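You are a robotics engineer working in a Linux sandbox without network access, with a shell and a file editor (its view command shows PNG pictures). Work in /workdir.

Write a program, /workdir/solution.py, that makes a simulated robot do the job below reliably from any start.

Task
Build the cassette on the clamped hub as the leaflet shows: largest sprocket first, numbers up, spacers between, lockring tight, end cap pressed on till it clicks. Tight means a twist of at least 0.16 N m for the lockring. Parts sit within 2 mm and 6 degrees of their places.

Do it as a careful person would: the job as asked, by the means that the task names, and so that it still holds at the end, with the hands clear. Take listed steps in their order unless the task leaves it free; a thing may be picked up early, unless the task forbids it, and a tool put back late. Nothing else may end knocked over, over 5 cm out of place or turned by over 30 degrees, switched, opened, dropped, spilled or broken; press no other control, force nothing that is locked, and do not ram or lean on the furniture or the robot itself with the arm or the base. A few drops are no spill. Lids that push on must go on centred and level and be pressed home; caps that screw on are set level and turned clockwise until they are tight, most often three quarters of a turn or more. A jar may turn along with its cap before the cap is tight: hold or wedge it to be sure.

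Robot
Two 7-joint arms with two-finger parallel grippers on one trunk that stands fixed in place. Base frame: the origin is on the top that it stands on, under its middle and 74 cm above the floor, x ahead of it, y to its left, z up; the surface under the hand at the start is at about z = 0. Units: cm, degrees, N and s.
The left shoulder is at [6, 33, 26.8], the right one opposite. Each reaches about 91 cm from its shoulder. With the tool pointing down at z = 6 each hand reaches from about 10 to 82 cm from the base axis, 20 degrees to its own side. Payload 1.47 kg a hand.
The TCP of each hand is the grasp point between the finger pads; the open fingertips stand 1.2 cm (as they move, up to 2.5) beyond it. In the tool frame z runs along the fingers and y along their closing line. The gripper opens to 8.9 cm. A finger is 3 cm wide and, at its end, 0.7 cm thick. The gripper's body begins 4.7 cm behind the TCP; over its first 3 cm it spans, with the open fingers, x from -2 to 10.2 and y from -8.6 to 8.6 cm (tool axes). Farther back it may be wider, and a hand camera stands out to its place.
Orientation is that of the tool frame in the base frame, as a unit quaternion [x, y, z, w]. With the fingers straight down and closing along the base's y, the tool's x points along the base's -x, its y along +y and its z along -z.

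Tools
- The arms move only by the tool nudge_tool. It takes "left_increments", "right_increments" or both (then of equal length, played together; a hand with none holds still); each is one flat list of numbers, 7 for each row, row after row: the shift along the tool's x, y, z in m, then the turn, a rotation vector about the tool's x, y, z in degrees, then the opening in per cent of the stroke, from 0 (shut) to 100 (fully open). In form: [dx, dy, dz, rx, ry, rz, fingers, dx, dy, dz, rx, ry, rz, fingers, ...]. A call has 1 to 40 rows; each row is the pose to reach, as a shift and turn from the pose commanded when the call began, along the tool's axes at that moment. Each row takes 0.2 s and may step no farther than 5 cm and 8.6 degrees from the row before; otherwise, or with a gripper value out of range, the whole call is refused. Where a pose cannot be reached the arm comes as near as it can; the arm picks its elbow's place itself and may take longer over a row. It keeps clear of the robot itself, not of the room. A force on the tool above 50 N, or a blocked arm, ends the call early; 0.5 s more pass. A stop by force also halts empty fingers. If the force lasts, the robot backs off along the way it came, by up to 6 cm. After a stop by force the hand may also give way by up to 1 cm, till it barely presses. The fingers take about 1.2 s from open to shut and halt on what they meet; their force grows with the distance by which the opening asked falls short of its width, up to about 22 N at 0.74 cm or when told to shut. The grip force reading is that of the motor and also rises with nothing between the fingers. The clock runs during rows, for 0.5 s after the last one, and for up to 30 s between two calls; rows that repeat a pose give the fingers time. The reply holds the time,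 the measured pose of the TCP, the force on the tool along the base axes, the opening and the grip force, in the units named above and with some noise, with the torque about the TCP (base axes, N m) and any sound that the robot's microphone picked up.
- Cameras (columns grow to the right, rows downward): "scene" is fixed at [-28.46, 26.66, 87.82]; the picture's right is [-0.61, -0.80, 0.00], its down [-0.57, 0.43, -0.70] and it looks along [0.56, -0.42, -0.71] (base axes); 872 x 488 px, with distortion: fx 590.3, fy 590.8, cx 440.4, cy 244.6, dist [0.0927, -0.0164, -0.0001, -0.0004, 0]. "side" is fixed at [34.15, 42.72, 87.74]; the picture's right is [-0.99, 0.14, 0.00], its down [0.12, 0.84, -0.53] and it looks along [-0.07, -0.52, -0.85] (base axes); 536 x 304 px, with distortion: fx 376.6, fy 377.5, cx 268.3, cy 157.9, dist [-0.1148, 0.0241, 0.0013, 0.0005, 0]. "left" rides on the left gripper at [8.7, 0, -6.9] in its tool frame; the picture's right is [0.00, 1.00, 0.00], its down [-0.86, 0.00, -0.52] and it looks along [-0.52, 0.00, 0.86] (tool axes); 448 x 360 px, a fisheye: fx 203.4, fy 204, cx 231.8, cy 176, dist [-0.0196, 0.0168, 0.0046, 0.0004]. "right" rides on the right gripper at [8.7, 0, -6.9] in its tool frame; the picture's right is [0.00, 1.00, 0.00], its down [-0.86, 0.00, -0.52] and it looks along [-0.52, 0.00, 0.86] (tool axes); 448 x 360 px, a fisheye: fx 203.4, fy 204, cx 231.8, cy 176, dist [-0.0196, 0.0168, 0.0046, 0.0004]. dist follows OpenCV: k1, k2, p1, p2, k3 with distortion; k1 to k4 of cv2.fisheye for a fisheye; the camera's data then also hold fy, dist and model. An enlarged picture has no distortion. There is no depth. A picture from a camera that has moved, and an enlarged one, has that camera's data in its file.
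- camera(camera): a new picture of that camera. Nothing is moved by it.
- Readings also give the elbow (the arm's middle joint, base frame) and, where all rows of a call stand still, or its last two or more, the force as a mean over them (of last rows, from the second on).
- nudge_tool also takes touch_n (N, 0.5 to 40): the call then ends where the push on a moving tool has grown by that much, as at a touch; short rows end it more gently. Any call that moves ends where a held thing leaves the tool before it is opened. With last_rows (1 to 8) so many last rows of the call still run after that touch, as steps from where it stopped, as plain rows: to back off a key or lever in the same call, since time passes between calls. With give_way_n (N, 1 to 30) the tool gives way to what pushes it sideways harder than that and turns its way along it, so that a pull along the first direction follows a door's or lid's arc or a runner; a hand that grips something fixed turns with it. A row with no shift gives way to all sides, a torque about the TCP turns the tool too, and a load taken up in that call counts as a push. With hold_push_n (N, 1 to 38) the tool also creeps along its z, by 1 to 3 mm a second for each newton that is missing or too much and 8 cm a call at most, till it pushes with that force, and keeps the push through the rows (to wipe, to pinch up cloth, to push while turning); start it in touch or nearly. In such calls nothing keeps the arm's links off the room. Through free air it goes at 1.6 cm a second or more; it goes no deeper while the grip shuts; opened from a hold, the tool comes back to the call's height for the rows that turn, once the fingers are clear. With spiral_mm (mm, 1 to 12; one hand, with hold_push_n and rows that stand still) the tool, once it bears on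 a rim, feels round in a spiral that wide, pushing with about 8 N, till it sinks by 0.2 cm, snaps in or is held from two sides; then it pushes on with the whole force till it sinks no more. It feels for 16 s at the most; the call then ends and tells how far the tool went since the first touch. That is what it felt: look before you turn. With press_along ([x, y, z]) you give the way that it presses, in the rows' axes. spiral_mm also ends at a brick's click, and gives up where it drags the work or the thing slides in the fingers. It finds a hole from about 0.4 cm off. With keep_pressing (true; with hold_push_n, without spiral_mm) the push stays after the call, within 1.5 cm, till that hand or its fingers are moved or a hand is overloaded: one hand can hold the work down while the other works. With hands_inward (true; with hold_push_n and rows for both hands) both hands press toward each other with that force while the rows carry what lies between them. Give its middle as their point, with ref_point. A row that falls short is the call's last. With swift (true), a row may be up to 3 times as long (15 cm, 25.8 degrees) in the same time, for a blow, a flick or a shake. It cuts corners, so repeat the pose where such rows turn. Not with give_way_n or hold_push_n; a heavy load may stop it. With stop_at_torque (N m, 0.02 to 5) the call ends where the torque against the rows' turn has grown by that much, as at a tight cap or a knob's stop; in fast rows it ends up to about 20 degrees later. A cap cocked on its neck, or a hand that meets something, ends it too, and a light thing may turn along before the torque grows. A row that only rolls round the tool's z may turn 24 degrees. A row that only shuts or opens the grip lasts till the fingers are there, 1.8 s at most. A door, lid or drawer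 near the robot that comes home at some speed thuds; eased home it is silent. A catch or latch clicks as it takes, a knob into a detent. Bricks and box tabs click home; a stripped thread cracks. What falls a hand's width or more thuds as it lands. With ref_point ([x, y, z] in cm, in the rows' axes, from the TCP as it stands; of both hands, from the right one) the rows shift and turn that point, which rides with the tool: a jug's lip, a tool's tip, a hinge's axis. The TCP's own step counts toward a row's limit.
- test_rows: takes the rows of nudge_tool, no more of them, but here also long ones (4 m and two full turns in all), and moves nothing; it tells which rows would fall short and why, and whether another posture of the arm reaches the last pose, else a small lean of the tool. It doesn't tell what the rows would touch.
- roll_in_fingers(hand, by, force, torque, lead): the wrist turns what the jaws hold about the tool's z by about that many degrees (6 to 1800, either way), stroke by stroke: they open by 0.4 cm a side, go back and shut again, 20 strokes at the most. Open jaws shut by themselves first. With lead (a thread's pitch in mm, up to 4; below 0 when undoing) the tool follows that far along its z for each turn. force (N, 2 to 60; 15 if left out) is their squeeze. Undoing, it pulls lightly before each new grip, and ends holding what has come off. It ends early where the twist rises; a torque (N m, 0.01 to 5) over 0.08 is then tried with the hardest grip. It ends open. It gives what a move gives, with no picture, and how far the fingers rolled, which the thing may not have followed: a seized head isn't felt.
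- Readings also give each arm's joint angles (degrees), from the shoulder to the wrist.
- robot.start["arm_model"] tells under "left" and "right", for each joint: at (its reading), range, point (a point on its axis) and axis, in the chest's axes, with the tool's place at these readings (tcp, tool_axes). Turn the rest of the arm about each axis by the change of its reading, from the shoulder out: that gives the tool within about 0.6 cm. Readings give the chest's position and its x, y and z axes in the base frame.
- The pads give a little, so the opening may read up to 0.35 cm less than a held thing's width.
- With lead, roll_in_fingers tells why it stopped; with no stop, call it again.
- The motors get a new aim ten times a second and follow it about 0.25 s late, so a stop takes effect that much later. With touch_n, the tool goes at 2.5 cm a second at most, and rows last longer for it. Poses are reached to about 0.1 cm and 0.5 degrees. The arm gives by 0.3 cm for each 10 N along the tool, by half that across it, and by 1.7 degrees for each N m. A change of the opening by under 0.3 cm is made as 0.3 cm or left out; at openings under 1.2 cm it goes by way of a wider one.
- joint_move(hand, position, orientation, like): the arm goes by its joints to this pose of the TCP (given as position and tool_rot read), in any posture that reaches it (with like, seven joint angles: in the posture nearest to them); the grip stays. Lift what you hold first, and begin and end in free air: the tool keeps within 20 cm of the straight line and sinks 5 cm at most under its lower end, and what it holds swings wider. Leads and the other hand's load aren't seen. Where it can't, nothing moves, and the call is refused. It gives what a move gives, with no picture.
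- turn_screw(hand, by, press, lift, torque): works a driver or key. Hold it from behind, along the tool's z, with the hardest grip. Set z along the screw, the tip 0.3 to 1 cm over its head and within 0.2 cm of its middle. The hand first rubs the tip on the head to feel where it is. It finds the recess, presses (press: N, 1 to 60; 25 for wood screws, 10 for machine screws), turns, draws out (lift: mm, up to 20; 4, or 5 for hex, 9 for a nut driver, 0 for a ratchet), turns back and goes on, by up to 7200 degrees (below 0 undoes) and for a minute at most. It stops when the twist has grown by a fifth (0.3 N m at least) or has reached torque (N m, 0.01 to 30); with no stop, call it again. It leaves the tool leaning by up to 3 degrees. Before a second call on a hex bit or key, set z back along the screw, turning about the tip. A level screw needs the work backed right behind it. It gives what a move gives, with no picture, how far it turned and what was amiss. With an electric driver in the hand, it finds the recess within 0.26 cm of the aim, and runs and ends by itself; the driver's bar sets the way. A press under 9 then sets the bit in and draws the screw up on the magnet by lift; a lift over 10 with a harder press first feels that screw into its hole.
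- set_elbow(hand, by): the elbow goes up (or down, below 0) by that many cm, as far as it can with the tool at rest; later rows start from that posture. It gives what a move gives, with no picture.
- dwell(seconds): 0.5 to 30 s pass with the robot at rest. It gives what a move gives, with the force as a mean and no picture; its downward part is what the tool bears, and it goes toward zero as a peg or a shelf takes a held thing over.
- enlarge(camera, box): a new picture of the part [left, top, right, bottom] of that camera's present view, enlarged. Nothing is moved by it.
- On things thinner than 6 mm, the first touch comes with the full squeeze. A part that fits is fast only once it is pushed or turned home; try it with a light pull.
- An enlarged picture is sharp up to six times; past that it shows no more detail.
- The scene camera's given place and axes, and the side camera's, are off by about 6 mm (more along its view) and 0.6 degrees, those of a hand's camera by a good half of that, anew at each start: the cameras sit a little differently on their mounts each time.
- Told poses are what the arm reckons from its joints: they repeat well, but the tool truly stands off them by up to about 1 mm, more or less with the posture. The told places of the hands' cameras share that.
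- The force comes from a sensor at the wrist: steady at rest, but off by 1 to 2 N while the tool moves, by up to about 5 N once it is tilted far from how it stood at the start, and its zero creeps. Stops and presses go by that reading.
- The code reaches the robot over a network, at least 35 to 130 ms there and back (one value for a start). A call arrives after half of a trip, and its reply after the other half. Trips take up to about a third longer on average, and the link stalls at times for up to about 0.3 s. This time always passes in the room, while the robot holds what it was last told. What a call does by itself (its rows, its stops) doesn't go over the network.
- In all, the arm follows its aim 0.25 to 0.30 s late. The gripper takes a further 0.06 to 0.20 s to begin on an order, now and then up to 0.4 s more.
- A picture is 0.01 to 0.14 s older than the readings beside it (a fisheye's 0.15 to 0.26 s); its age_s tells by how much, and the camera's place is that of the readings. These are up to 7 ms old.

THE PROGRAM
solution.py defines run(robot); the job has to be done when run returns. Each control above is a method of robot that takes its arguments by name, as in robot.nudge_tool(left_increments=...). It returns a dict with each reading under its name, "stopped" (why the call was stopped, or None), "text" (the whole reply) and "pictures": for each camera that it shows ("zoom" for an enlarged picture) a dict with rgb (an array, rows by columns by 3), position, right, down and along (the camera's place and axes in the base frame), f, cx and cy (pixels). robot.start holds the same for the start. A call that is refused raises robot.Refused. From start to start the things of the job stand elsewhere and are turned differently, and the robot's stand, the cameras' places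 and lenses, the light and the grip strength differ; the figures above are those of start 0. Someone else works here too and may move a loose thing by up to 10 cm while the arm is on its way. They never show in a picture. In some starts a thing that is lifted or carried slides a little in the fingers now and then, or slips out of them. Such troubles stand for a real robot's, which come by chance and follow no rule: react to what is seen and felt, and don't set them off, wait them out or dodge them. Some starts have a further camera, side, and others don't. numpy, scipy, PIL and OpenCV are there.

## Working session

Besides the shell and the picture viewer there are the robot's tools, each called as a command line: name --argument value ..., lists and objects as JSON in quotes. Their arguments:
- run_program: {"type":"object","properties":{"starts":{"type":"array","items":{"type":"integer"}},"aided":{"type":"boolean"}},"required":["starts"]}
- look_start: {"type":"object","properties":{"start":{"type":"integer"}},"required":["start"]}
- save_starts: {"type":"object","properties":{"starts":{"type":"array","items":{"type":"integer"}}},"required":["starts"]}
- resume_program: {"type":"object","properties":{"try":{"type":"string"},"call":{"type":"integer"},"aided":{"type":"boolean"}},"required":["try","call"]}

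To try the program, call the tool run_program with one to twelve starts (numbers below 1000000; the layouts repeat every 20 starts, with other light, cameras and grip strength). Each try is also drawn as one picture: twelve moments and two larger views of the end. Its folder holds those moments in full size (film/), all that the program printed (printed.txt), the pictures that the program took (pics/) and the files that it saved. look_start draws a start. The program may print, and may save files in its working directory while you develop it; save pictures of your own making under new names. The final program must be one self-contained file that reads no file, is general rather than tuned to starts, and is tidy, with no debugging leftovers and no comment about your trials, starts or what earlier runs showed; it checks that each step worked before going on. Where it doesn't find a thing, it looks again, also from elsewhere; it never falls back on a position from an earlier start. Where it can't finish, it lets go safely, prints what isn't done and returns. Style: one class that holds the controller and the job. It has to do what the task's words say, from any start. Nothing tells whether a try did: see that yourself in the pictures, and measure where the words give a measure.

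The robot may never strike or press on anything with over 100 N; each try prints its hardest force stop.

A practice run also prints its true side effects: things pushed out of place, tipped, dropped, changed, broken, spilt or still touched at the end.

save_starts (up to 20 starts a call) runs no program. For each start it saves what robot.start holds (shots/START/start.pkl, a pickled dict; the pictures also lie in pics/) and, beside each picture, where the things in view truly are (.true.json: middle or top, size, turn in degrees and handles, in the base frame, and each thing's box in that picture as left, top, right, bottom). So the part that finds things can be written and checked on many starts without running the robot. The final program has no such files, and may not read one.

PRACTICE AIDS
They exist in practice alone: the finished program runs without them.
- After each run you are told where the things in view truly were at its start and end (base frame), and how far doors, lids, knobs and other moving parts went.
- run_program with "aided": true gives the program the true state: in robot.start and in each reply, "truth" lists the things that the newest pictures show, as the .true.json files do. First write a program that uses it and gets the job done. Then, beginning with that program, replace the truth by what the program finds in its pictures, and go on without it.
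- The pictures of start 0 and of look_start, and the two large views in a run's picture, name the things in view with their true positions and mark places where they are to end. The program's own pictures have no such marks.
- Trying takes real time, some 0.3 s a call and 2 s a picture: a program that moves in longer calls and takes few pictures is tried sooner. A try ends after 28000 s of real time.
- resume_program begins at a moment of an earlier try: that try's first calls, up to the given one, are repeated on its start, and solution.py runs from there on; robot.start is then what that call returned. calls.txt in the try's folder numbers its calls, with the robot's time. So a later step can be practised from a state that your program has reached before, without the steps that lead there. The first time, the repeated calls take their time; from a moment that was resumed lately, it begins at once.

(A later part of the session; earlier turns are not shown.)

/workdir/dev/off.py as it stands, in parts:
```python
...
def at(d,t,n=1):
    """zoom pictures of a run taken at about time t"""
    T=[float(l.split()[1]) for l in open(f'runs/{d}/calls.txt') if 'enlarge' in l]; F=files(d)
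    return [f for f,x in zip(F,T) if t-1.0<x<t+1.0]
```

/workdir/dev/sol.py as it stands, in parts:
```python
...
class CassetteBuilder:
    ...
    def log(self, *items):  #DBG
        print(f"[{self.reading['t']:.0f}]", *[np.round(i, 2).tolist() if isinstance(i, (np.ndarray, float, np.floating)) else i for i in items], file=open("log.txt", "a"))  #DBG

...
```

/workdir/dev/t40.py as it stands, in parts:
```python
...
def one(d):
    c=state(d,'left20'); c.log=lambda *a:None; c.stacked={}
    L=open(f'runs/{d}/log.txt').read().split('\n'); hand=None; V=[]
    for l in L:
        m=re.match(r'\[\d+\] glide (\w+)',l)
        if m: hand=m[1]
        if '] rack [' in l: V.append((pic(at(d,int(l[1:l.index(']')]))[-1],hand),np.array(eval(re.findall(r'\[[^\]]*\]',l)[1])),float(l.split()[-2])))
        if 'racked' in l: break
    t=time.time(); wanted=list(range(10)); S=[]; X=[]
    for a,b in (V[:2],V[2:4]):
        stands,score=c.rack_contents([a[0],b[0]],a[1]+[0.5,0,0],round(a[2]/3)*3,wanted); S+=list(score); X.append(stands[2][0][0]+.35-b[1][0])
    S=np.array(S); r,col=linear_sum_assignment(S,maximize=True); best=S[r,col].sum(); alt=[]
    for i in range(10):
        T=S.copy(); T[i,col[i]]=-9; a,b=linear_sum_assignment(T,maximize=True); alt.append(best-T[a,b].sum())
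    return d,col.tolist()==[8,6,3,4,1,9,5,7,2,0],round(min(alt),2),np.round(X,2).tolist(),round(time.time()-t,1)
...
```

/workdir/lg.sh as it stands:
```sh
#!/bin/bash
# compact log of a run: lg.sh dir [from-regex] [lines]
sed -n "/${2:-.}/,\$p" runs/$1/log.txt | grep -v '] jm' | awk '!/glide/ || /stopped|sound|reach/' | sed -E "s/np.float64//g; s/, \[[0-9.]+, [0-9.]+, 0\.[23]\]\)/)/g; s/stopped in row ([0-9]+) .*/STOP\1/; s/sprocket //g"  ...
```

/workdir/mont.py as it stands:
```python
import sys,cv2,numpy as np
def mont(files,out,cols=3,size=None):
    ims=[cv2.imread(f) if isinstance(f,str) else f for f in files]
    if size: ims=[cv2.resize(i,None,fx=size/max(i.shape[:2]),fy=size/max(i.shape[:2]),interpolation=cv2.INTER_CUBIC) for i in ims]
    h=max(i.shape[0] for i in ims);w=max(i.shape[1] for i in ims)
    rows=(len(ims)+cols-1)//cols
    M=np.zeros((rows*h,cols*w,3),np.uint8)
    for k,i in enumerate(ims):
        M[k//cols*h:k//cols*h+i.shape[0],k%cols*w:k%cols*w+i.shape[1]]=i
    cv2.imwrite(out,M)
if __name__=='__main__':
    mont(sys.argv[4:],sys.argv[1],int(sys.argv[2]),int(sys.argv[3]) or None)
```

```bash
cd /workdir; cat dev/x40.py; cat dev/ed.py; cat emb.sh; ls runs/037_start201; ls runs/037_start201/pics | tail -8; ./lg.sh 037_start201 . 200 | tail -50
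```

```text
def sweep(c,hand):
    p0,ax=c.aim[hand]; c.glide(hand,[(p0,ax)],rest=2); F0=c.force(hand); out=[]
    for j in (0,1):
        ends=[]
        for s in (1,-1):
            for d in (0.1,0.17,0.24,0.31):
                c.glide(hand,[(p0+ax[:,j]*s*d,ax)],rest=2)
                f=-(c.force(hand)-F0)@ax[:,j]*s
                if f>2.0: break
            ends.append(((c.pose(hand)[0]-p0)@ax[:,j],f))
        mid=(ends[0][0]+ends[1][0])/2
        c.log('sweep',j,np.round(ends,3).tolist()); p0=p0+ax[:,j]*mid; c.glide(hand,[(p0,ax)])
    return p0,ax
def things(c):
    out={}
    for cam in ('scene','left','right'):
        for t in c.robot.camera(camera=cam).get('truth',[]): out[t['name']+str(np.round(t['centre'][0]))*('spacer' in t['name'])]=t
    return out
def run(robot):
    import traceback
    c=CassetteBuilder(robot); T0={t['name']:t for t in robot.start.get('truth',[])}
    for name,step in c.steps()[:3]:
        if not c.persist(name,step): return
    ROUND['spacer']=ROUND['spacer'][:5]+(0.75,)
    hand,offset,held=c.take_round('spacer',c.spacers); REC=[]
    for b0 in (0,120,240):
      try:
        turns=[turn(UP,b)@held.T for b in range(b0,b0+120,20)]
        tracks=[[(level(c.axis[hand],z)-a@offset,a) for z in (20.6,18.1,11.3)] for a in turns]
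        c.glide(hand,tracks[c.go(hand,tracks)][1:2])
        offset,held=c.round_in_hand(hand,'spacer',offset,held)
        axis,axes=c.find_stack(hand),c.pose(hand)[1]; r={'hand':hand,'hi':c.pose(hand),'offset':offset,'held':held,'axis_hi':axis,'t':c.reading['t']}
        tilt=np.degrees(np.cross(axes@held[:,2],UP)); axes=turn(tilt,np.linalg.norm(tilt)>3)@axes
        c.glide(hand,[(level(axis,15.3)-axes@offset,axes)],step=1.5,rest=2)
        axis=c.find_stack(hand); r.update(lo=c.pose(hand),axis_lo=axis)
        aim=axis-0.06*axes[:,0]
        c.glide(hand,[(level(aim,15.1)-axes@offset,axes)],rest=2); r['pre']=c.pose(hand); r['aim']=c.aim[hand]
        ok=c.thread(hand,offset,level(aim,13.3),axes,13.6,4); r['ok']=ok
        if ok:
            c.glide(hand,[(level(c.aim[hand][0]+axes@offset,13.6)-axes@offset,c.aim[hand][1])])
            p,ax=sweep(c,hand); r['true']=(p,ax); r['pose_true']=c.pose(hand)
            c.log('BIAS',hand,round(bearing_of(ax[:,0])),'hi',((p+ax@offset-r['axis_hi'])@ax)[:2],'lo',((p+ax@offset-axis)@ax)[:2],'cal',((p+ax@offset-c.axis[hand])@ax)[:2],'z',r['axis_hi'][2],axis[2])
        REC.append(r); pickle.dump(REC,open('rec.pkl','wb'))
        c.shift(hand,UP*7,step=1.0)
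      except RuntimeError as e: c.log('ERR',e)
    save(c,'a')
    for t in things(c).values(): T0[t['name']]=t
    others=[np.array(t['centre']) for n,t in T0.items() if 'lockring' in n or 'cap' in n]
    cand=[np.array([x,y,0.]) for x in np.arange(17,24,1.) for y in np.arange(-14,15,1.)]
    def room(p): return min([np.linalg.norm((p-o)[:2])-2 for o in others]+[np.linalg.norm((p-c.hub)[:2])-9]+[max(abs(p[0]-c.hub[0])-12.5,abs(p[1]-c.hub[1])-31)])
    spot=max(cand,key=room); c.log('spot',spot,room(spot),others)
    flat=room(spot)>1.5
    try:
      if flat:
        tracks=[[(level(spot,z)-a@offset,a) for z in (12,3,0.75)] for a in [turn(UP,b)@held.T for b in range(0,360,20)]]
        tr=tracks[c.go(hand,tracks)]; c.glide(hand,tr[1:2]); c.glide(hand,[(tr[2][0]-UP*.3,tr[2][1])],step=.3,touch_n=4)
        c.log('bench touch',c.pose(hand)[0][2]-finger_reach(c.width(hand)))
        c.let_go(hand,5.1); c.shift(hand,UP*4)
        top,_,share=c.find_round(c.snap(hand,level(spot,.25),3.7),'spacer',level(spot,.25),1.0); c.log('flat spacer',top,share)
        ax=c.aim[hand][1]; c.glide(hand,[(level(top,.6+finger_reach(4.8)),ax)],opening=4.8)
        c.glide(hand,[(level(top,-.3+finger_reach(4.8)),ax)],step=.15,touch_n=3); z=c.pose(hand)[0][2]; c.log('touch',z-finger_reach(c.width(hand)),c.force(hand))
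        c.glide(hand,[(level(top,z+finger_reach(4.2)-finger_reach(c.width(hand))-.02),ax)],rest=0); c.grip(hand,0); c.log('closed',c.width(hand),c.force(hand))
        p=c.pose(hand)[0]; offset=(level(top,.255)-p)@ax; held=ax.T
        c.shift(hand,UP*8); c.log('lifted',c.width(hand)); c.load[hand]=np.array([[*offset,2.5]])
      c.set_round(hand,'spacer',offset,held,15.3,seat(1)+.09+.255,5); c.snap(hand,level(c.hub,11.2),4); truth(c,'spacer')
      c.shift(hand,-UP*2); c.snap(hand,level(c.hub,11.2),4); c.shift(hand,UP*2)
    except RuntimeError as e: c.log('ERR',e); c.clear_hands()
    save(c,'b')
    if room(spot)<3: return
    k=2; hand,offset,held=c.take_plate(k); p,ax=c.pose(hand)
    tracks=[]
    for b in range(0,360,20):
        along=turn(np.cross(heading(b),UP),25)@-heading(b)
        a=tool_frame(along,np.sign(ax[2,1])*unit(UP-along*along[2])); tracks.append([(level(spot,12)-a@offset,a),(level(spot,6.5)-a@offset,a)])
    tr=tracks[c.go(hand,tracks)]; c.glide(hand,tr[1:]); c.let_go(hand,3.0); c.shift(hand,-tr[1][1][:,2]*8); c.racked.pop(k); c.park(hand)
    c.overview(c.hub+np.array([-10,0,40]),c.hub+np.array([-5,0,0]),28)
    t=[t for n,t in things(c).items() if 'twenty-eight' in n][0]; c.log('dropped',t['centre'],t['tilt'],'spot',spot); save(c,'c')
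    if t['tilt']>5 and t['tilt']<175: return
    mid=np.array(t['centre'],float); R=PLATES[k][1]
    for lean in (7,0,15):
      try:
        pic=c.overview(level(mid,26),mid,R+2); hand=pic['hand']
        mid,plate,share=max((c.find_plate(pic,k,mid,turn(UP,y),.6,20) for y in range(0,360,40)),key=share_of); c.log('flat plate',mid,bearing_of(plate[:,0]),np.degrees(plate[:2,2]),share)
        rim=R*np.cos(np.pi/28); inner=1.62 if lean>10 else 1.3 if lean else 0.6; w=rim-inner; op=w+(0.5 if not lean else 0.7)
        def track(b,s,mid):
            out=plate@heading(90+b*360/28); out=unit(out*[1,1,0]); a=turn(out,lean*s)@tool_frame(-UP,out*(1 if b%2 else -1))
            low=-a[:,0]*np.sign(a[2,0])*(1.5-(0.09/np.tan(np.radians(lean)))) if lean else ORIGIN
            tips=level(mid,0)+out*(rim+inner)/2-low*[1,1,0]+UP*1.5*abs(a[2,0])
            return [(tips-a[:,2]*finger_reach(op)+UP*z,a) for z in (9,4,0.6,-.3)]
        holds=[(b,s) for b in range(28) for s in (1,-1)]
        hand,n=c.send([track(*h,mid) for h in holds],op); tr=track(*holds[n],mid); c.glide(hand,tr[1:2])
        m2,plate,share=c.find_plate(c.snap(hand,mid,R+1),k,mid,plate,.5,3); c.log('again',m2-mid,share); mid=m2; tr=track(*holds[n],mid)
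        c.glide(hand,tr[2:3]); c.glide(hand,tr[3:],step=.15,touch_n=3); c.log('touch',lean,c.pose(hand)[0][2]-tr[3][0][2]-.3,c.force(hand)); c.snap(hand,mid,R)
        c.shift(hand,UP*(finger_reach(w)-finger_reach(op)-.02),rest=0); c.grip(hand,0); c.log('closed',lean,c.width(hand),w,c.force(hand)); down=c.aim[hand]
        c.shift(hand,UP*6,step=1); c.log('LIFTED',lean,c.width(hand),c.force(hand)); c.snap(hand,mid+UP*6,R+1)
        t=[t for n,t in things(c).items() if 'twenty-eight' in n][0]; c.log('now',t['centre'],t['tilt'])
        c.glide(hand,[down],step=.6,touch_n=4)
      except RuntimeError as e: c.log('ERR',lean,e)
      c.let_go(hand,op); c.shift(hand,UP*8)
      t=[t for n,t in things(c).items() if 'twenty-eight' in n][0]; mid=np.array(t['centre'],float)
def _f(f): return '/workdir/src/'+f+('' if f.endswith('.py') else '.py')
def sub(f,a,b):
    f=_f(f); s=open(f).read(); assert s.count(a)==1,(f,a,s.count(a)); open(f,'w').write(s.replace(a,b))
def between(f,a,b,new):
    f=_f(f); s=open(f).read(); i=s.index(a); j=s.index(b,i+1) if b else len(s); open(f,'w').write(s[:i]+new+s[j:])
#!/bin/bash
# emb.sh run name -> dev/state.py, prints the call number
python3 - "$@" <<'P'
import sys,pickle,base64
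d,n=sys.argv[1:3]; b=open(f'runs/{d}/{n}.pkl','rb').read(); s=pickle.loads(b)
open('dev/state.py','w').write(f"\nimport base64,pickle\nSTATE={base64.b64encode(b)!r}\ndef restore(robot):\n    s=pickle.loads(base64.b64decode(STATE)); first=s.pop('first'); now=robot.start\n    class R:\n        def __getattr__(_,k): return first if k=='start' else getattr(robot,k)\n    c=CassetteBuilder(R()); c.__dict__.update(s); c.reading=now if 'left_position' in now else s['last']; return c\n")
L=[l.split() for l in open(f'runs/{d}/calls.txt')]
print([l for l in L if abs(float(l[1])-s['last']['t'])<.16])
P
a.pkl
b.pkl
calls.txt
film
film.png
log.txt
pics
printed.txt
rec.pkl
solution.py
261_zoom.json
261_zoom.png
266_zoom.json
266_zoom.png
267_scene.json
267_scene.png
269_zoom.json
269_zoom.png
[109] glide right [30.82, 11.06, 12.28] err [0.01, 0.01, 0.51] w 5.47 F [-0.2, -0.7, 1.6] STOP16
[119] glide right [30.9, 11.15, 12.28] err [0.12, 0.03, 0.48] w 5.47 F [0.3, -0.7, 1.5] STOP4
[120] press 10.52 0.06 (array([ 0.03749001,  0.02943435, -0.        ]), 0.0)
[121] STEP 32-tooth sprocket
[121] send {'left': 125, 'right': 174}
[129] hold 1 left (0, 1)
[129] standing 1 [40.04, 34.68, 7.28] [-0.05, -0.25, -0.02] [0.01, 0.01, 0.21] [-0.2, -0.07, 0.01] 0.8
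[148] in hand 1 slide [-0.07, 0.08, -0.04] [0.06, 0.51, 0.02] 0.76
[148] feed 1 [0.01, -0.02, 17.39] -0.43
[150] in hand 1 slide [0.02, 0.02, 0.03] [0.02, -0.14, -0.18] 0.77
[150] feed 1 [0.02, -0.04, 15.68] 0.12
[154] thread [0.01, -0.03, 0.05] 0.55
[154] thread [0.01, -0.03, 0.05] 0.55
[166] glide right [30.82, 11.06, 13.03] err [0.0, 0.07, 0.44] w 3.84 F [0.0, -0.5, 0.9] STOP15
[169] press 10.98 0.08 None
[170] send {'left': 0, 'right': 0}
[183] take spacer left 0 200 [22.53, -1.16, 2.74] [-0.02, 0.07, -0.11] 0.92
[196] in hand spacer slide [0.01, -0.05, 0.01] [-0.18, -0.07] 0.85
[196] stack [-0.08, -0.04, 0.1] 0.58
[198] stack [-0.08, -0.04, 0.07] 0.51
[202] thread [0.0, 0.03, -0.0] 0.3
[202] thread [0.0, 0.03, -0.0] 0.3
[208] sweep 0 [[0.028, 2.342], [-0.113, 3.072]]
[211] sweep 1 [[0.068, 2.19], [-0.024, 2.349]]
[212] BIAS left -140 hi [-0.13, 0.01] lo [-0.13, 0.01] cal [-0.04, 0.03] z 0.1 0.07
[219] in hand spacer slide [0.11, -0.02, 0.05] [0.56, -0.39] 0.86
[219] stack [0.04, -0.05, 0.08] 0.56
[221] stack [0.07, -0.05, 0.06] 0.56
[222] glide left [30.78, 11.03, 14.98] err [-0.07, 0.07, 0.55] w 4.13 F [0.6, -0.6, -1.3] STOP8
[224] thread [-0.07, 0.07, 0.55] 0.3
[224] glide left [30.71, 11.1, 15.53] err [-0.02, 0.0, -2.16] w 4.13 F [1.1, -0.7, 1.0] STOP3
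[230] thread [-0.09, 0.07, -1.61] 0.3
[235] sweep 0 [[0.035, 2.563], [-0.015, 2.882]]
[240] sweep 1 [[0.021, 2.659], [-0.063, 2.474]]
[241] BIAS left -40 hi [-0.13, -0.04] lo [-0.16, -0.02] cal [-0.07, -0.03] z 0.08 0.06
[248] in hand spacer slide [0.01, 0.16, -0.07] [1.18, 7.93] 0.83
[248] stack [0.01, 0.09, 0.06] 0.74
[250] stack [0.0, 0.09, 0.05] 0.75
[254] thread [-0.02, 0.01, -0.01] 0.3
[254] thread [-0.02, 0.01, -0.01] 0.3
[259] sweep 0 [[0.014, 2.309], [-0.106, 2.165]]
[264] sweep 1 [[0.036, 2.488], [-0.062, 2.371]]
[265] BIAS left 80 hi [1.9, -0.08] lo [1.9, -0.08] cal [1.99, -0.09] z 0.06 0.05
[267] spot [17.0, -14.0, 0.0] 1.35 []
[270] in hand spacer slide [-0.0, -0.0, 0.06] [0.03, 0.08] 0.9
[270] stack [0.02, 0.08, -0.02] 0.75
[271] glide left [30.77, 10.75, 13.26] err [-0.02, -0.07, 0.29] w 4.13 F [0.2, 0.7, 0.5] STOP20
[276] thread [-0.02, -0.07, 0.29] 0.6
[276] thread [-0.02, -0.07, 0.29] 0.6
[278] TRUTH spacer 10.4 10.9 11.1
```

```bash
cd /workdir; grep -n "12-tooth" runs/036_start200/log.txt | head -3; sed -n '/STEP 12-tooth/,$p' runs/036_start200/log.txt | cut -c1-220 | head -40; echo; grep -B12 -A3 LOST runs/036_start204/log.txt | cut -c1-200 | head -40
```

```text
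746:[912] STEP 12-tooth sprocket
783:[973] TROUBLE 12-tooth sprocket neither arm can get to its work
784:[973] STEP 12-tooth sprocket
[912] STEP 12-tooth sprocket
[912] send {'left': 9999, 'right': 9999}
[912] glide left [25.87, -8.99, 20.0] err [-0.01, 0.03, 0.04] w 1.59 F [0.3, -0.1, 0.1]  []
[913] jm left [25.55, 46.69, 44.29] [-35.0, -40.0, 0.0, 115.0, 0.0, 105.0, 76.6] dq 0.3 None
[917] glide right [25.55, -46.69, 44.29] err [0.03, -0.01, -0.03] w 1.59 F [-0.4, -0.1, 0.1]  []
[918] send {'left': 9999, 'right': 55}
[918] glide right [25.55, -46.69, 44.29] err [0.03, -0.0, -0.04] w 6.39 F [-0.3, -0.1, 0.1]  []
[920] jm right [28.24, -37.72, 21.56] [66.31, -52.86, -62.94, 135.47, -26.14, 104.24, -106.15] dq 1.56 None
[923] jm right [22.67, -34.07, 9.91] [89.38, -68.65, -89.73, 141.92, -38.66, 107.1, -130.23] dq 1.17 None
[925] station fails right [89.38, -68.65, -89.73, 141.92, -38.66, 107.1, -130.23] 144.23
[925] jm right [23.86, -30.55, 19.25] [87.34, 38.67, -92.98, 132.01, 18.62, 114.0, 31.99] dq 0.18 None
[929] jm right [22.67, -34.07, 9.91] [85.83, 95.21, -93.09, 139.49, 44.99, 121.5, 110.8] dq 1.81 None
[931] station fails right [85.83, 95.21, -93.09, 139.49, 44.99, 121.5, 110.8] 209.3
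[931] jm right [37.97, -46.77, 31.94] [76.35, -7.26, -115.08, 103.88, 22.57, 110.28, 126.51] dq 4.48 None
[934] jm right [20.72, -34.06, 11.45] [-4.36, -22.36, 2.15, 159.56, -0.59, 77.76, -2.12] dq 0.16 None
[938] station fails right [-4.36, -22.36, 2.15, 159.56, -0.59, 77.76, -2.12] 249.35
[938] jm right [20.72, -34.06, 11.45] [-34.79, -26.42, 33.49, 159.35, 9.56, 78.76, -13.3] dq 2.29 None
[939] station fails right [-34.79, -26.42, 33.49, 159.35, 9.56, 78.76, -13.3] 257.28
[939] jm right [20.72, -34.06, 11.45] [22.95, -24.63, -25.93, 159.36, -9.16, 78.68, 7.32] dq 1.23 None
[941] station fails right [22.95, -24.63, -25.93, 159.36, -9.16, 78.68, 7.32] 265.32
[941] jm right [22.67, -34.07, 9.91] [89.76, -78.0, -88.8, 140.96, -41.64, 112.78, -124.25] dq 1.9 None
[945] station fails right [89.76, -78.0, -88.8, 140.96, -41.64, 112.78, -124.25] 142.87
[945] jm right [22.96, -31.61, 17.4] [89.15, 20.64, -88.15, 135.76, 9.59, 105.15, 54.08] dq 0.76 None
[950] jm right [22.67, -34.07, 9.91] [87.41, 59.69, -89.37, 143.15, 33.76, 100.01, 133.7] dq 0.61 None
[952] station fails right [87.41, 59.69, -89.37, 143.15, 33.76, 100.01, 133.7] 146.84
[952] jm right [29.53, -32.21, 13.69] [86.79, 71.08, -100.26, 134.56, 41.37, 109.49, 119.09] dq 0.51 None
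[953] jm right [22.67, -34.07, 9.91] [86.48, 85.97, -91.81, 140.51, 42.81, 115.46, 116.68] dq 1.37 None
[955] station fails right [86.48, 85.97, -91.81, 140.51, 42.81, 115.46, 116.68] 151.01
[955] jm right [22.21, -33.55, 18.13] [86.61, 1.16, -89.1, 136.68, 0.73, 105.13, -21.31] dq 4.11 None
[958] jm right [22.67, -34.07, 9.91] [89.0, -45.33, -91.26, 144.1, -28.88, 94.77, -145.9] dq 0.57 None
[962] station fails right [89.0, -45.33, -91.26, 144.1, -28.88, 94.77, -145.9] 162.51
[962] jm right [22.28, -34.07, 12.8] [80.87, -67.72, -77.68, 147.11, -37.04, 106.39, -84.4] dq 2.72 None
[964] jm right [19.99, -34.06, 11.84] [75.31, -95.57, -71.34, 156.77, -47.83, 118.67, 62.77] dq 6.27 None
[967] station fails right [75.31, -95.57, -71.34, 156.77, -47.83, 118.67, 62.77] 185.59
[967] jm right [21.32, -39.4, 21.04] [41.74, -78.71, -50.08, 151.74, -29.88, 106.21, 53.47] dq 0.43 None
[969] jm right [25.55, -46.69, 44.29] [-35.0, -40.0, 0.0, 115.0, 0.0, 105.0, 58.4] dq 0.1 None
[971] glide left [25.55, 46.69, 44.29] err [0.02, 0.02, 0.03] w 6.33 F [0.1, 0.4, 0.1]  []
[973] TROUBLE 12-tooth sprocket neither arm can get to its work
[973] STEP 12-tooth sprocket
[973] send {'left': 9999, 'right': 9999}

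[56] send {'left': 31, 'right': 0}
[56] jm left [40.75, 24.63, 38.81] [-13.65, -35.4, 35.25, 124.1, -14.5, 77.65, 95.1] dq 0.35 None
[59] jm left [25.55, 46.69, 44.29] [-35.0, -40.0, 0.0, 115.0, 0.0, 105.0, 95.1] dq 0.3 None
[60] glide right [25.55, -46.69, 44.29] err [-0.02, 0.01, -0.04] w 1.6 F [-0.2, 0.1, 0.2]  []
[62] jm right [54.15, -8.49, 21.52] [-1.01, 17.67, 31.59, 99.14, -8.81, 67.66, 123.8] dq 1.81 None
[65] glide right [54.15, -8.49, 21.52] err [0.0, 0.04, -0.04] w 1.6 F [0.0, -0.2, 0.2]  []
[66] hold 0 right (0, 1)
[66] standing 0 [47.52, -8.37, 7.8] [-0.14, 0.03, 0.1] [0.0, -0.06, 0.13] [-0.13, 0.19, 0.0] 0.65
[66] glide right [47.93, -8.37, 18.83] err [-0.01, -0.03, 0.03] w 1.6 F [-0.5, 0.3, -0.2]  []
[68] glide right [47.76, -8.37, 14.13] err [-0.06, 0.04, -0.02] w 1.6 F [-0.4, 0.1, 0.3]  []
[70] glide right [47.76, -8.37, 14.13] err [-0.06, 0.03, -0.02] w 0.2 F [-0.5, 0.3, 0.3]  []
[72] glide right [48.06, -8.37, 22.12] err [-0.02, 0.01, -0.0] w 0.0 F [-0.4, 0.1, 0.1] stopped in row 7 (right hand): the held thing left the tool; the comma []
[73] LOST right [48.04, -8.36, 22.12] 0.0 stopped in row 7 (right hand): the held thing left the tool; the commanded pose is now the measured one 
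[73] TROUBLE spoke guard the right hand has lost its part
[73] jm right [25.55, -46.69, 44.29] [-35.0, -40.0, 0.0, 115.0, 0.0, 105.0, 120.0] dq 0.7 None
[75] STEP spoke guard
```

```bash
cd /workdir; for r in 201 209 210 214 215 216; do ls runs/037_start$r/pics/*zoom.png | tail -3; grep -n "TRUTH spacer" runs/037_start$r/log.txt; done; python3 - <<'P'
import sys; sys.path.insert(0,'dev')
from off import *
fs=[]
for r in (201,209,205,207,210,214):
    d=f'037_start{r}'
    ts=[float(l[1:l.index(']')]) for l in open(f'runs/{d}/log.txt') if 'TRUTH spacer' in l]
    if ts: fs+=at(d,ts[0]-0.3)+at(d,ts[0]+1.2)
print(fs)
os.system('python3 mont.py v/a.png 4 380 '+' '.join(fs[:8]))
P
```

```text
runs/037_start201/pics/261_zoom.png
runs/037_start201/pics/266_zoom.png
runs/037_start201/pics/269_zoom.png
256:[278] TRUTH spacer 10.4 10.9 11.1
runs/037_start209/pics/250_zoom.png
runs/037_start209/pics/255_zoom.png
runs/037_start209/pics/258_zoom.png
245:[282] TRUTH spacer 10.4 10.9 11.1
runs/037_start210/pics/273_zoom.png
runs/037_start210/pics/280_zoom.png
runs/037_start210/pics/304_zoom.png
261:[300] TRUTH spacer 10.4 10.9 11.1
runs/037_start214/pics/364_zoom.png
runs/037_start214/pics/370_zoom.png
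runs/037_start214/pics/373_zoom.png
runs/037_start215/pics/255_zoom.png
runs/037_start215/pics/262_zoom.png
runs/037_start215/pics/265_zoom.png
253:[288] TRUTH spacer 10.4 10.9 11.1
runs/037_start216/pics/254_zoom.png
runs/037_start216/pics/268_zoom.png
runs/037_start216/pics/295_zoom.png
['runs/037_start201/pics/266_zoom.png', 'runs/037_start201/pics/269_zoom.png', 'runs/037_start209/pics/255_zoom.png', 'runs/037_start209/pics/258_zoom.png', 'runs/037_start205/pics/301_zoom.png', 'runs/037_start205/pics/304_zoom.png', 'runs/037_start207/pics/279_zoom.png', 'runs/037_start207/pics/279_zoom.png', 'runs/037_start207/pics/282_zoom.png', 'runs/037_start210/pics/270_zoom.png', 'runs/037_start210/pics/273_zoom.png']
```

View /workdir/v/a.png

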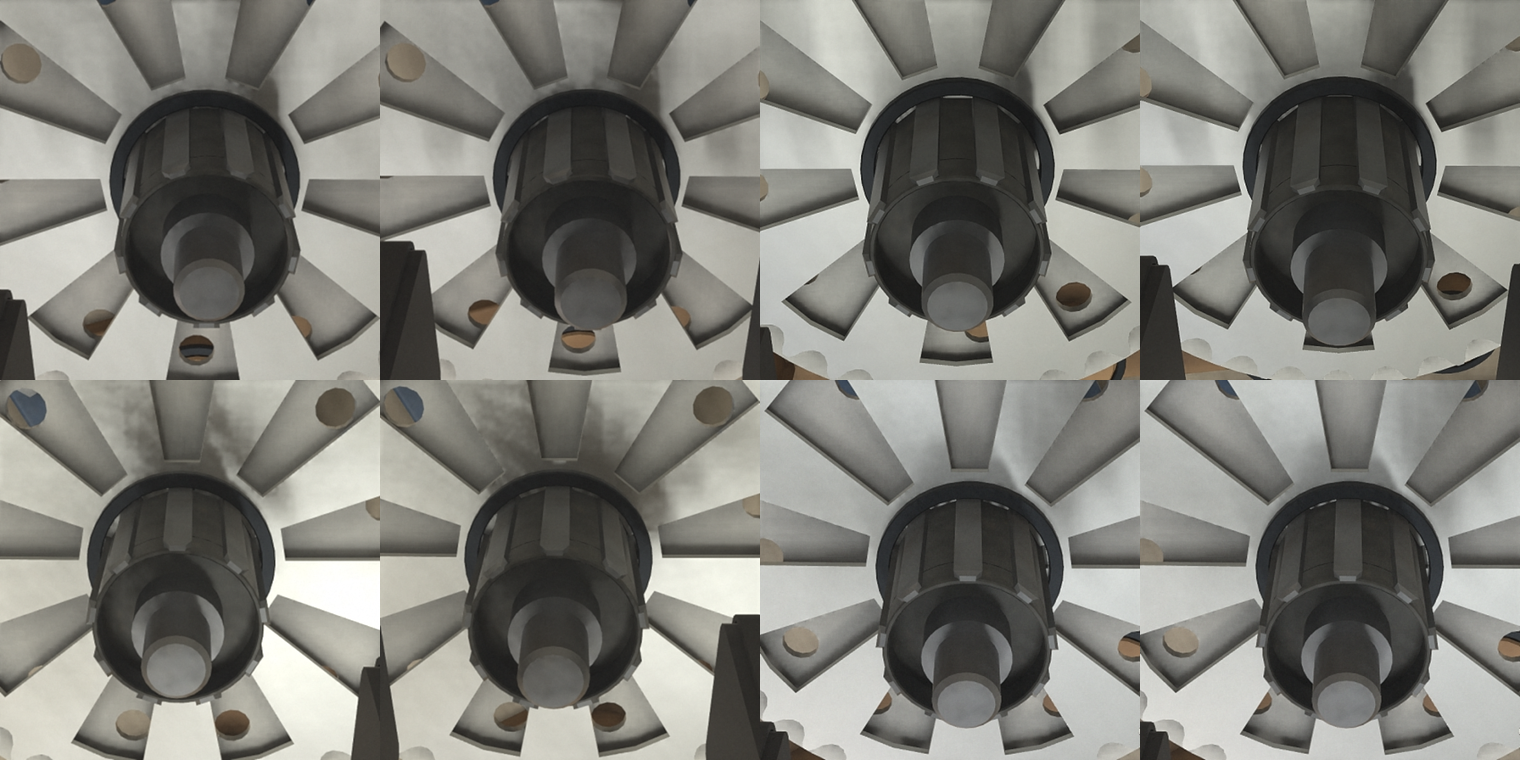

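```bash
cd /workdir; for r in runs/036_*; do echo -n "${r: -3}: "; grep -E "in hand [0-9]" $r/log.txt | awk '{printf "%s:%s ", $4, $NF}'; echo; done; grep -hE "in hand [0-9]" runs/036_*/log.txt | python3 -c "
import sys,re,numpy as np
for l in sys.stdin:
    v=[float(x) for x in re.findall(r'-?\d+\.\d+',l)]
    if np.linalg.norm(v[:3])>.45: print(l.strip())"
```

```text
200: 0:0.82 0:0.83 1:0.79 1:0.82 2:0.78 2:0.72 3:0.58 3:0.49 4:0.6 4:0.59 5:0.61 5:0.64 6:0.13 6:0.11 6:0.48 6:0.47 6:0.57 6:0.62 7:0.47 7:0.48 7:0.64 7:0.64 8:0.41 8:0.45 8:0.54 8:0.62 
201: 0:0.84 0:0.85 1:0.14 1:0.12 
202: 0:0.88 0:0.88 1:0.13 1:0.11 
203: 0:0.83 0:0.83 1:0.8 1:0.79 2:0.75 2:0.71 3:0.67 3:0.61 4:0.6 4:0.57 5:0.56 5:0.53 6:0.44 6:0.41 6:0.61 6:0.66 7:0.48 7:0.47 7:0.66 7:0.68 
204: 
205: 0:0.86 0:0.86 1:0.79 1:0.79 2:0.75 2:0.67 3:0.6 3:0.54 4:0.54 4:0.5 4:0.52 4:0.58 4:0.54 4:0.54 4:0.59 4:0.58 4:0.53 4:0.53 4:0.57 4:0.58 5:0.53 5:0.43 6:0.54 6:0.5 6:0.64 6:0.72 7:0.46 7:0.48 7:0.63 7:0.69 8:0.36 8:0.43 8:0.4 8:0.39 8:0.4 8:0.54 8:0.62 9:0.43 9:0.38 9:0.41 9:0.63 9:0.63 
206: 0:0.84 0:0.85 1:0.76 1:0.76 2:0.75 2:0.71 3:0.67 3:0.65 4:0.65 4:0.59 5:0.56 5:0.5 6:0.49 6:0.49 6:0.66 6:0.69 7:0.44 7:0.47 7:0.64 7:0.63 8:0.48 8:0.48 8:0.62 8:0.63 9:0.44 9:0.42 9:0.63 9:0.62 
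207: 0:0.84 0:0.85 1:0.75 1:0.8 2:0.73 2:0.7 3:0.68 3:0.57 4:0.6 4:0.55 5:0.59 5:0.61 6:0.51 6:0.5 6:0.7 6:0.73 7:0.44 7:0.49 7:0.66 7:0.65 8:0.42 8:0.4 8:0.38 8:0.3 8:0.45 8:0.42 8:0.56 8:0.64 9:0.38 9:0.39 9:0.42 9:0.41 9:0.6 9:0.61 
208: 0:0.83 0:0.84 1:0.77 1:0.77 2:0.72 2:0.69 3:0.61 3:0.6 4:0.62 4:0.52 
209: 0:0.84 0:0.86 1:0.75 1:0.79 2:0.75 2:0.68 3:0.64 3:0.58 4:0.58 4:0.44 5:0.54 5:0.52 6:0.47 6:0.46 6:0.62 6:0.65 7:0.44 7:0.49 7:0.6 7:0.65 7:0.4 7:0.57 8:0.45 8:0.43 8:0.57 8:0.62 9:0.47 9:0.39 9:0.39 9:0.39 9:0.45 9:0.41 9:0.62 9:0.59 
210: 0:0.86 0:0.85 1:0.74 1:0.77 2:0.75 2:0.62 3:0.6 3:0.61 4:0.6 4:0.57 5:0.56 5:0.56 6:0.53 6:0.48 6:0.62 6:0.66 6:0.68 6:0.67 
211: 0:0.82 0:0.83 1:0.78 1:0.79 2:0.72 2:0.58 3:0.65 3:0.59 4:0.6 4:0.51 5:0.55 5:0.46 6:0.41 6:0.43 6:0.61 6:0.62 7:0.46 7:0.47 7:0.62 7:0.69 8:0.45 8:0.39 8:0.36 8:0.27 8:0.4 8:0.39 8:0.48 8:0.4 8:0.41 8:0.54 8:0.59 9:0.42 9:0.44 9:0.64 9:0.62 
[517] in hand 5 slide [-0.03, 0.03, 0.64] [-1.8, -4.89, 0.38] 0.61
[619] in hand 6 slide [0.09, -0.02, -1.3] [-1.81, 2.31, -0.16] 0.13
[619] in hand 6 slide [0.14, 0.04, -1.57] [2.43, -16.57, 0.51] 0.11
[124] in hand 1 slide [-0.94, -0.22, 0.74] [4.52, 7.42, -1.31] 0.14
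[124] in hand 1 slide [-1.9, 0.13, 1.47] [3.07, -18.1, 2.7] 0.12
[221] in hand 1 slide [-1.04, 0.02, 1.04] [-1.45, 0.42, 3.35] 0.13
[221] in hand 1 slide [-1.37, 0.0, 1.44] [3.13, -11.94, 0.02] 0.11
[127] in hand 1 slide [0.68, -0.05, 0.26] [0.56, 2.7, 0.05] 0.76
[223] in hand 2 slide [-0.57, -0.03, 0.35] [0.62, -3.78, 0.06] 0.75
[257] in hand 2 slide [-1.02, 0.07, 0.29] [0.42, -11.69, 0.34] 0.72
```

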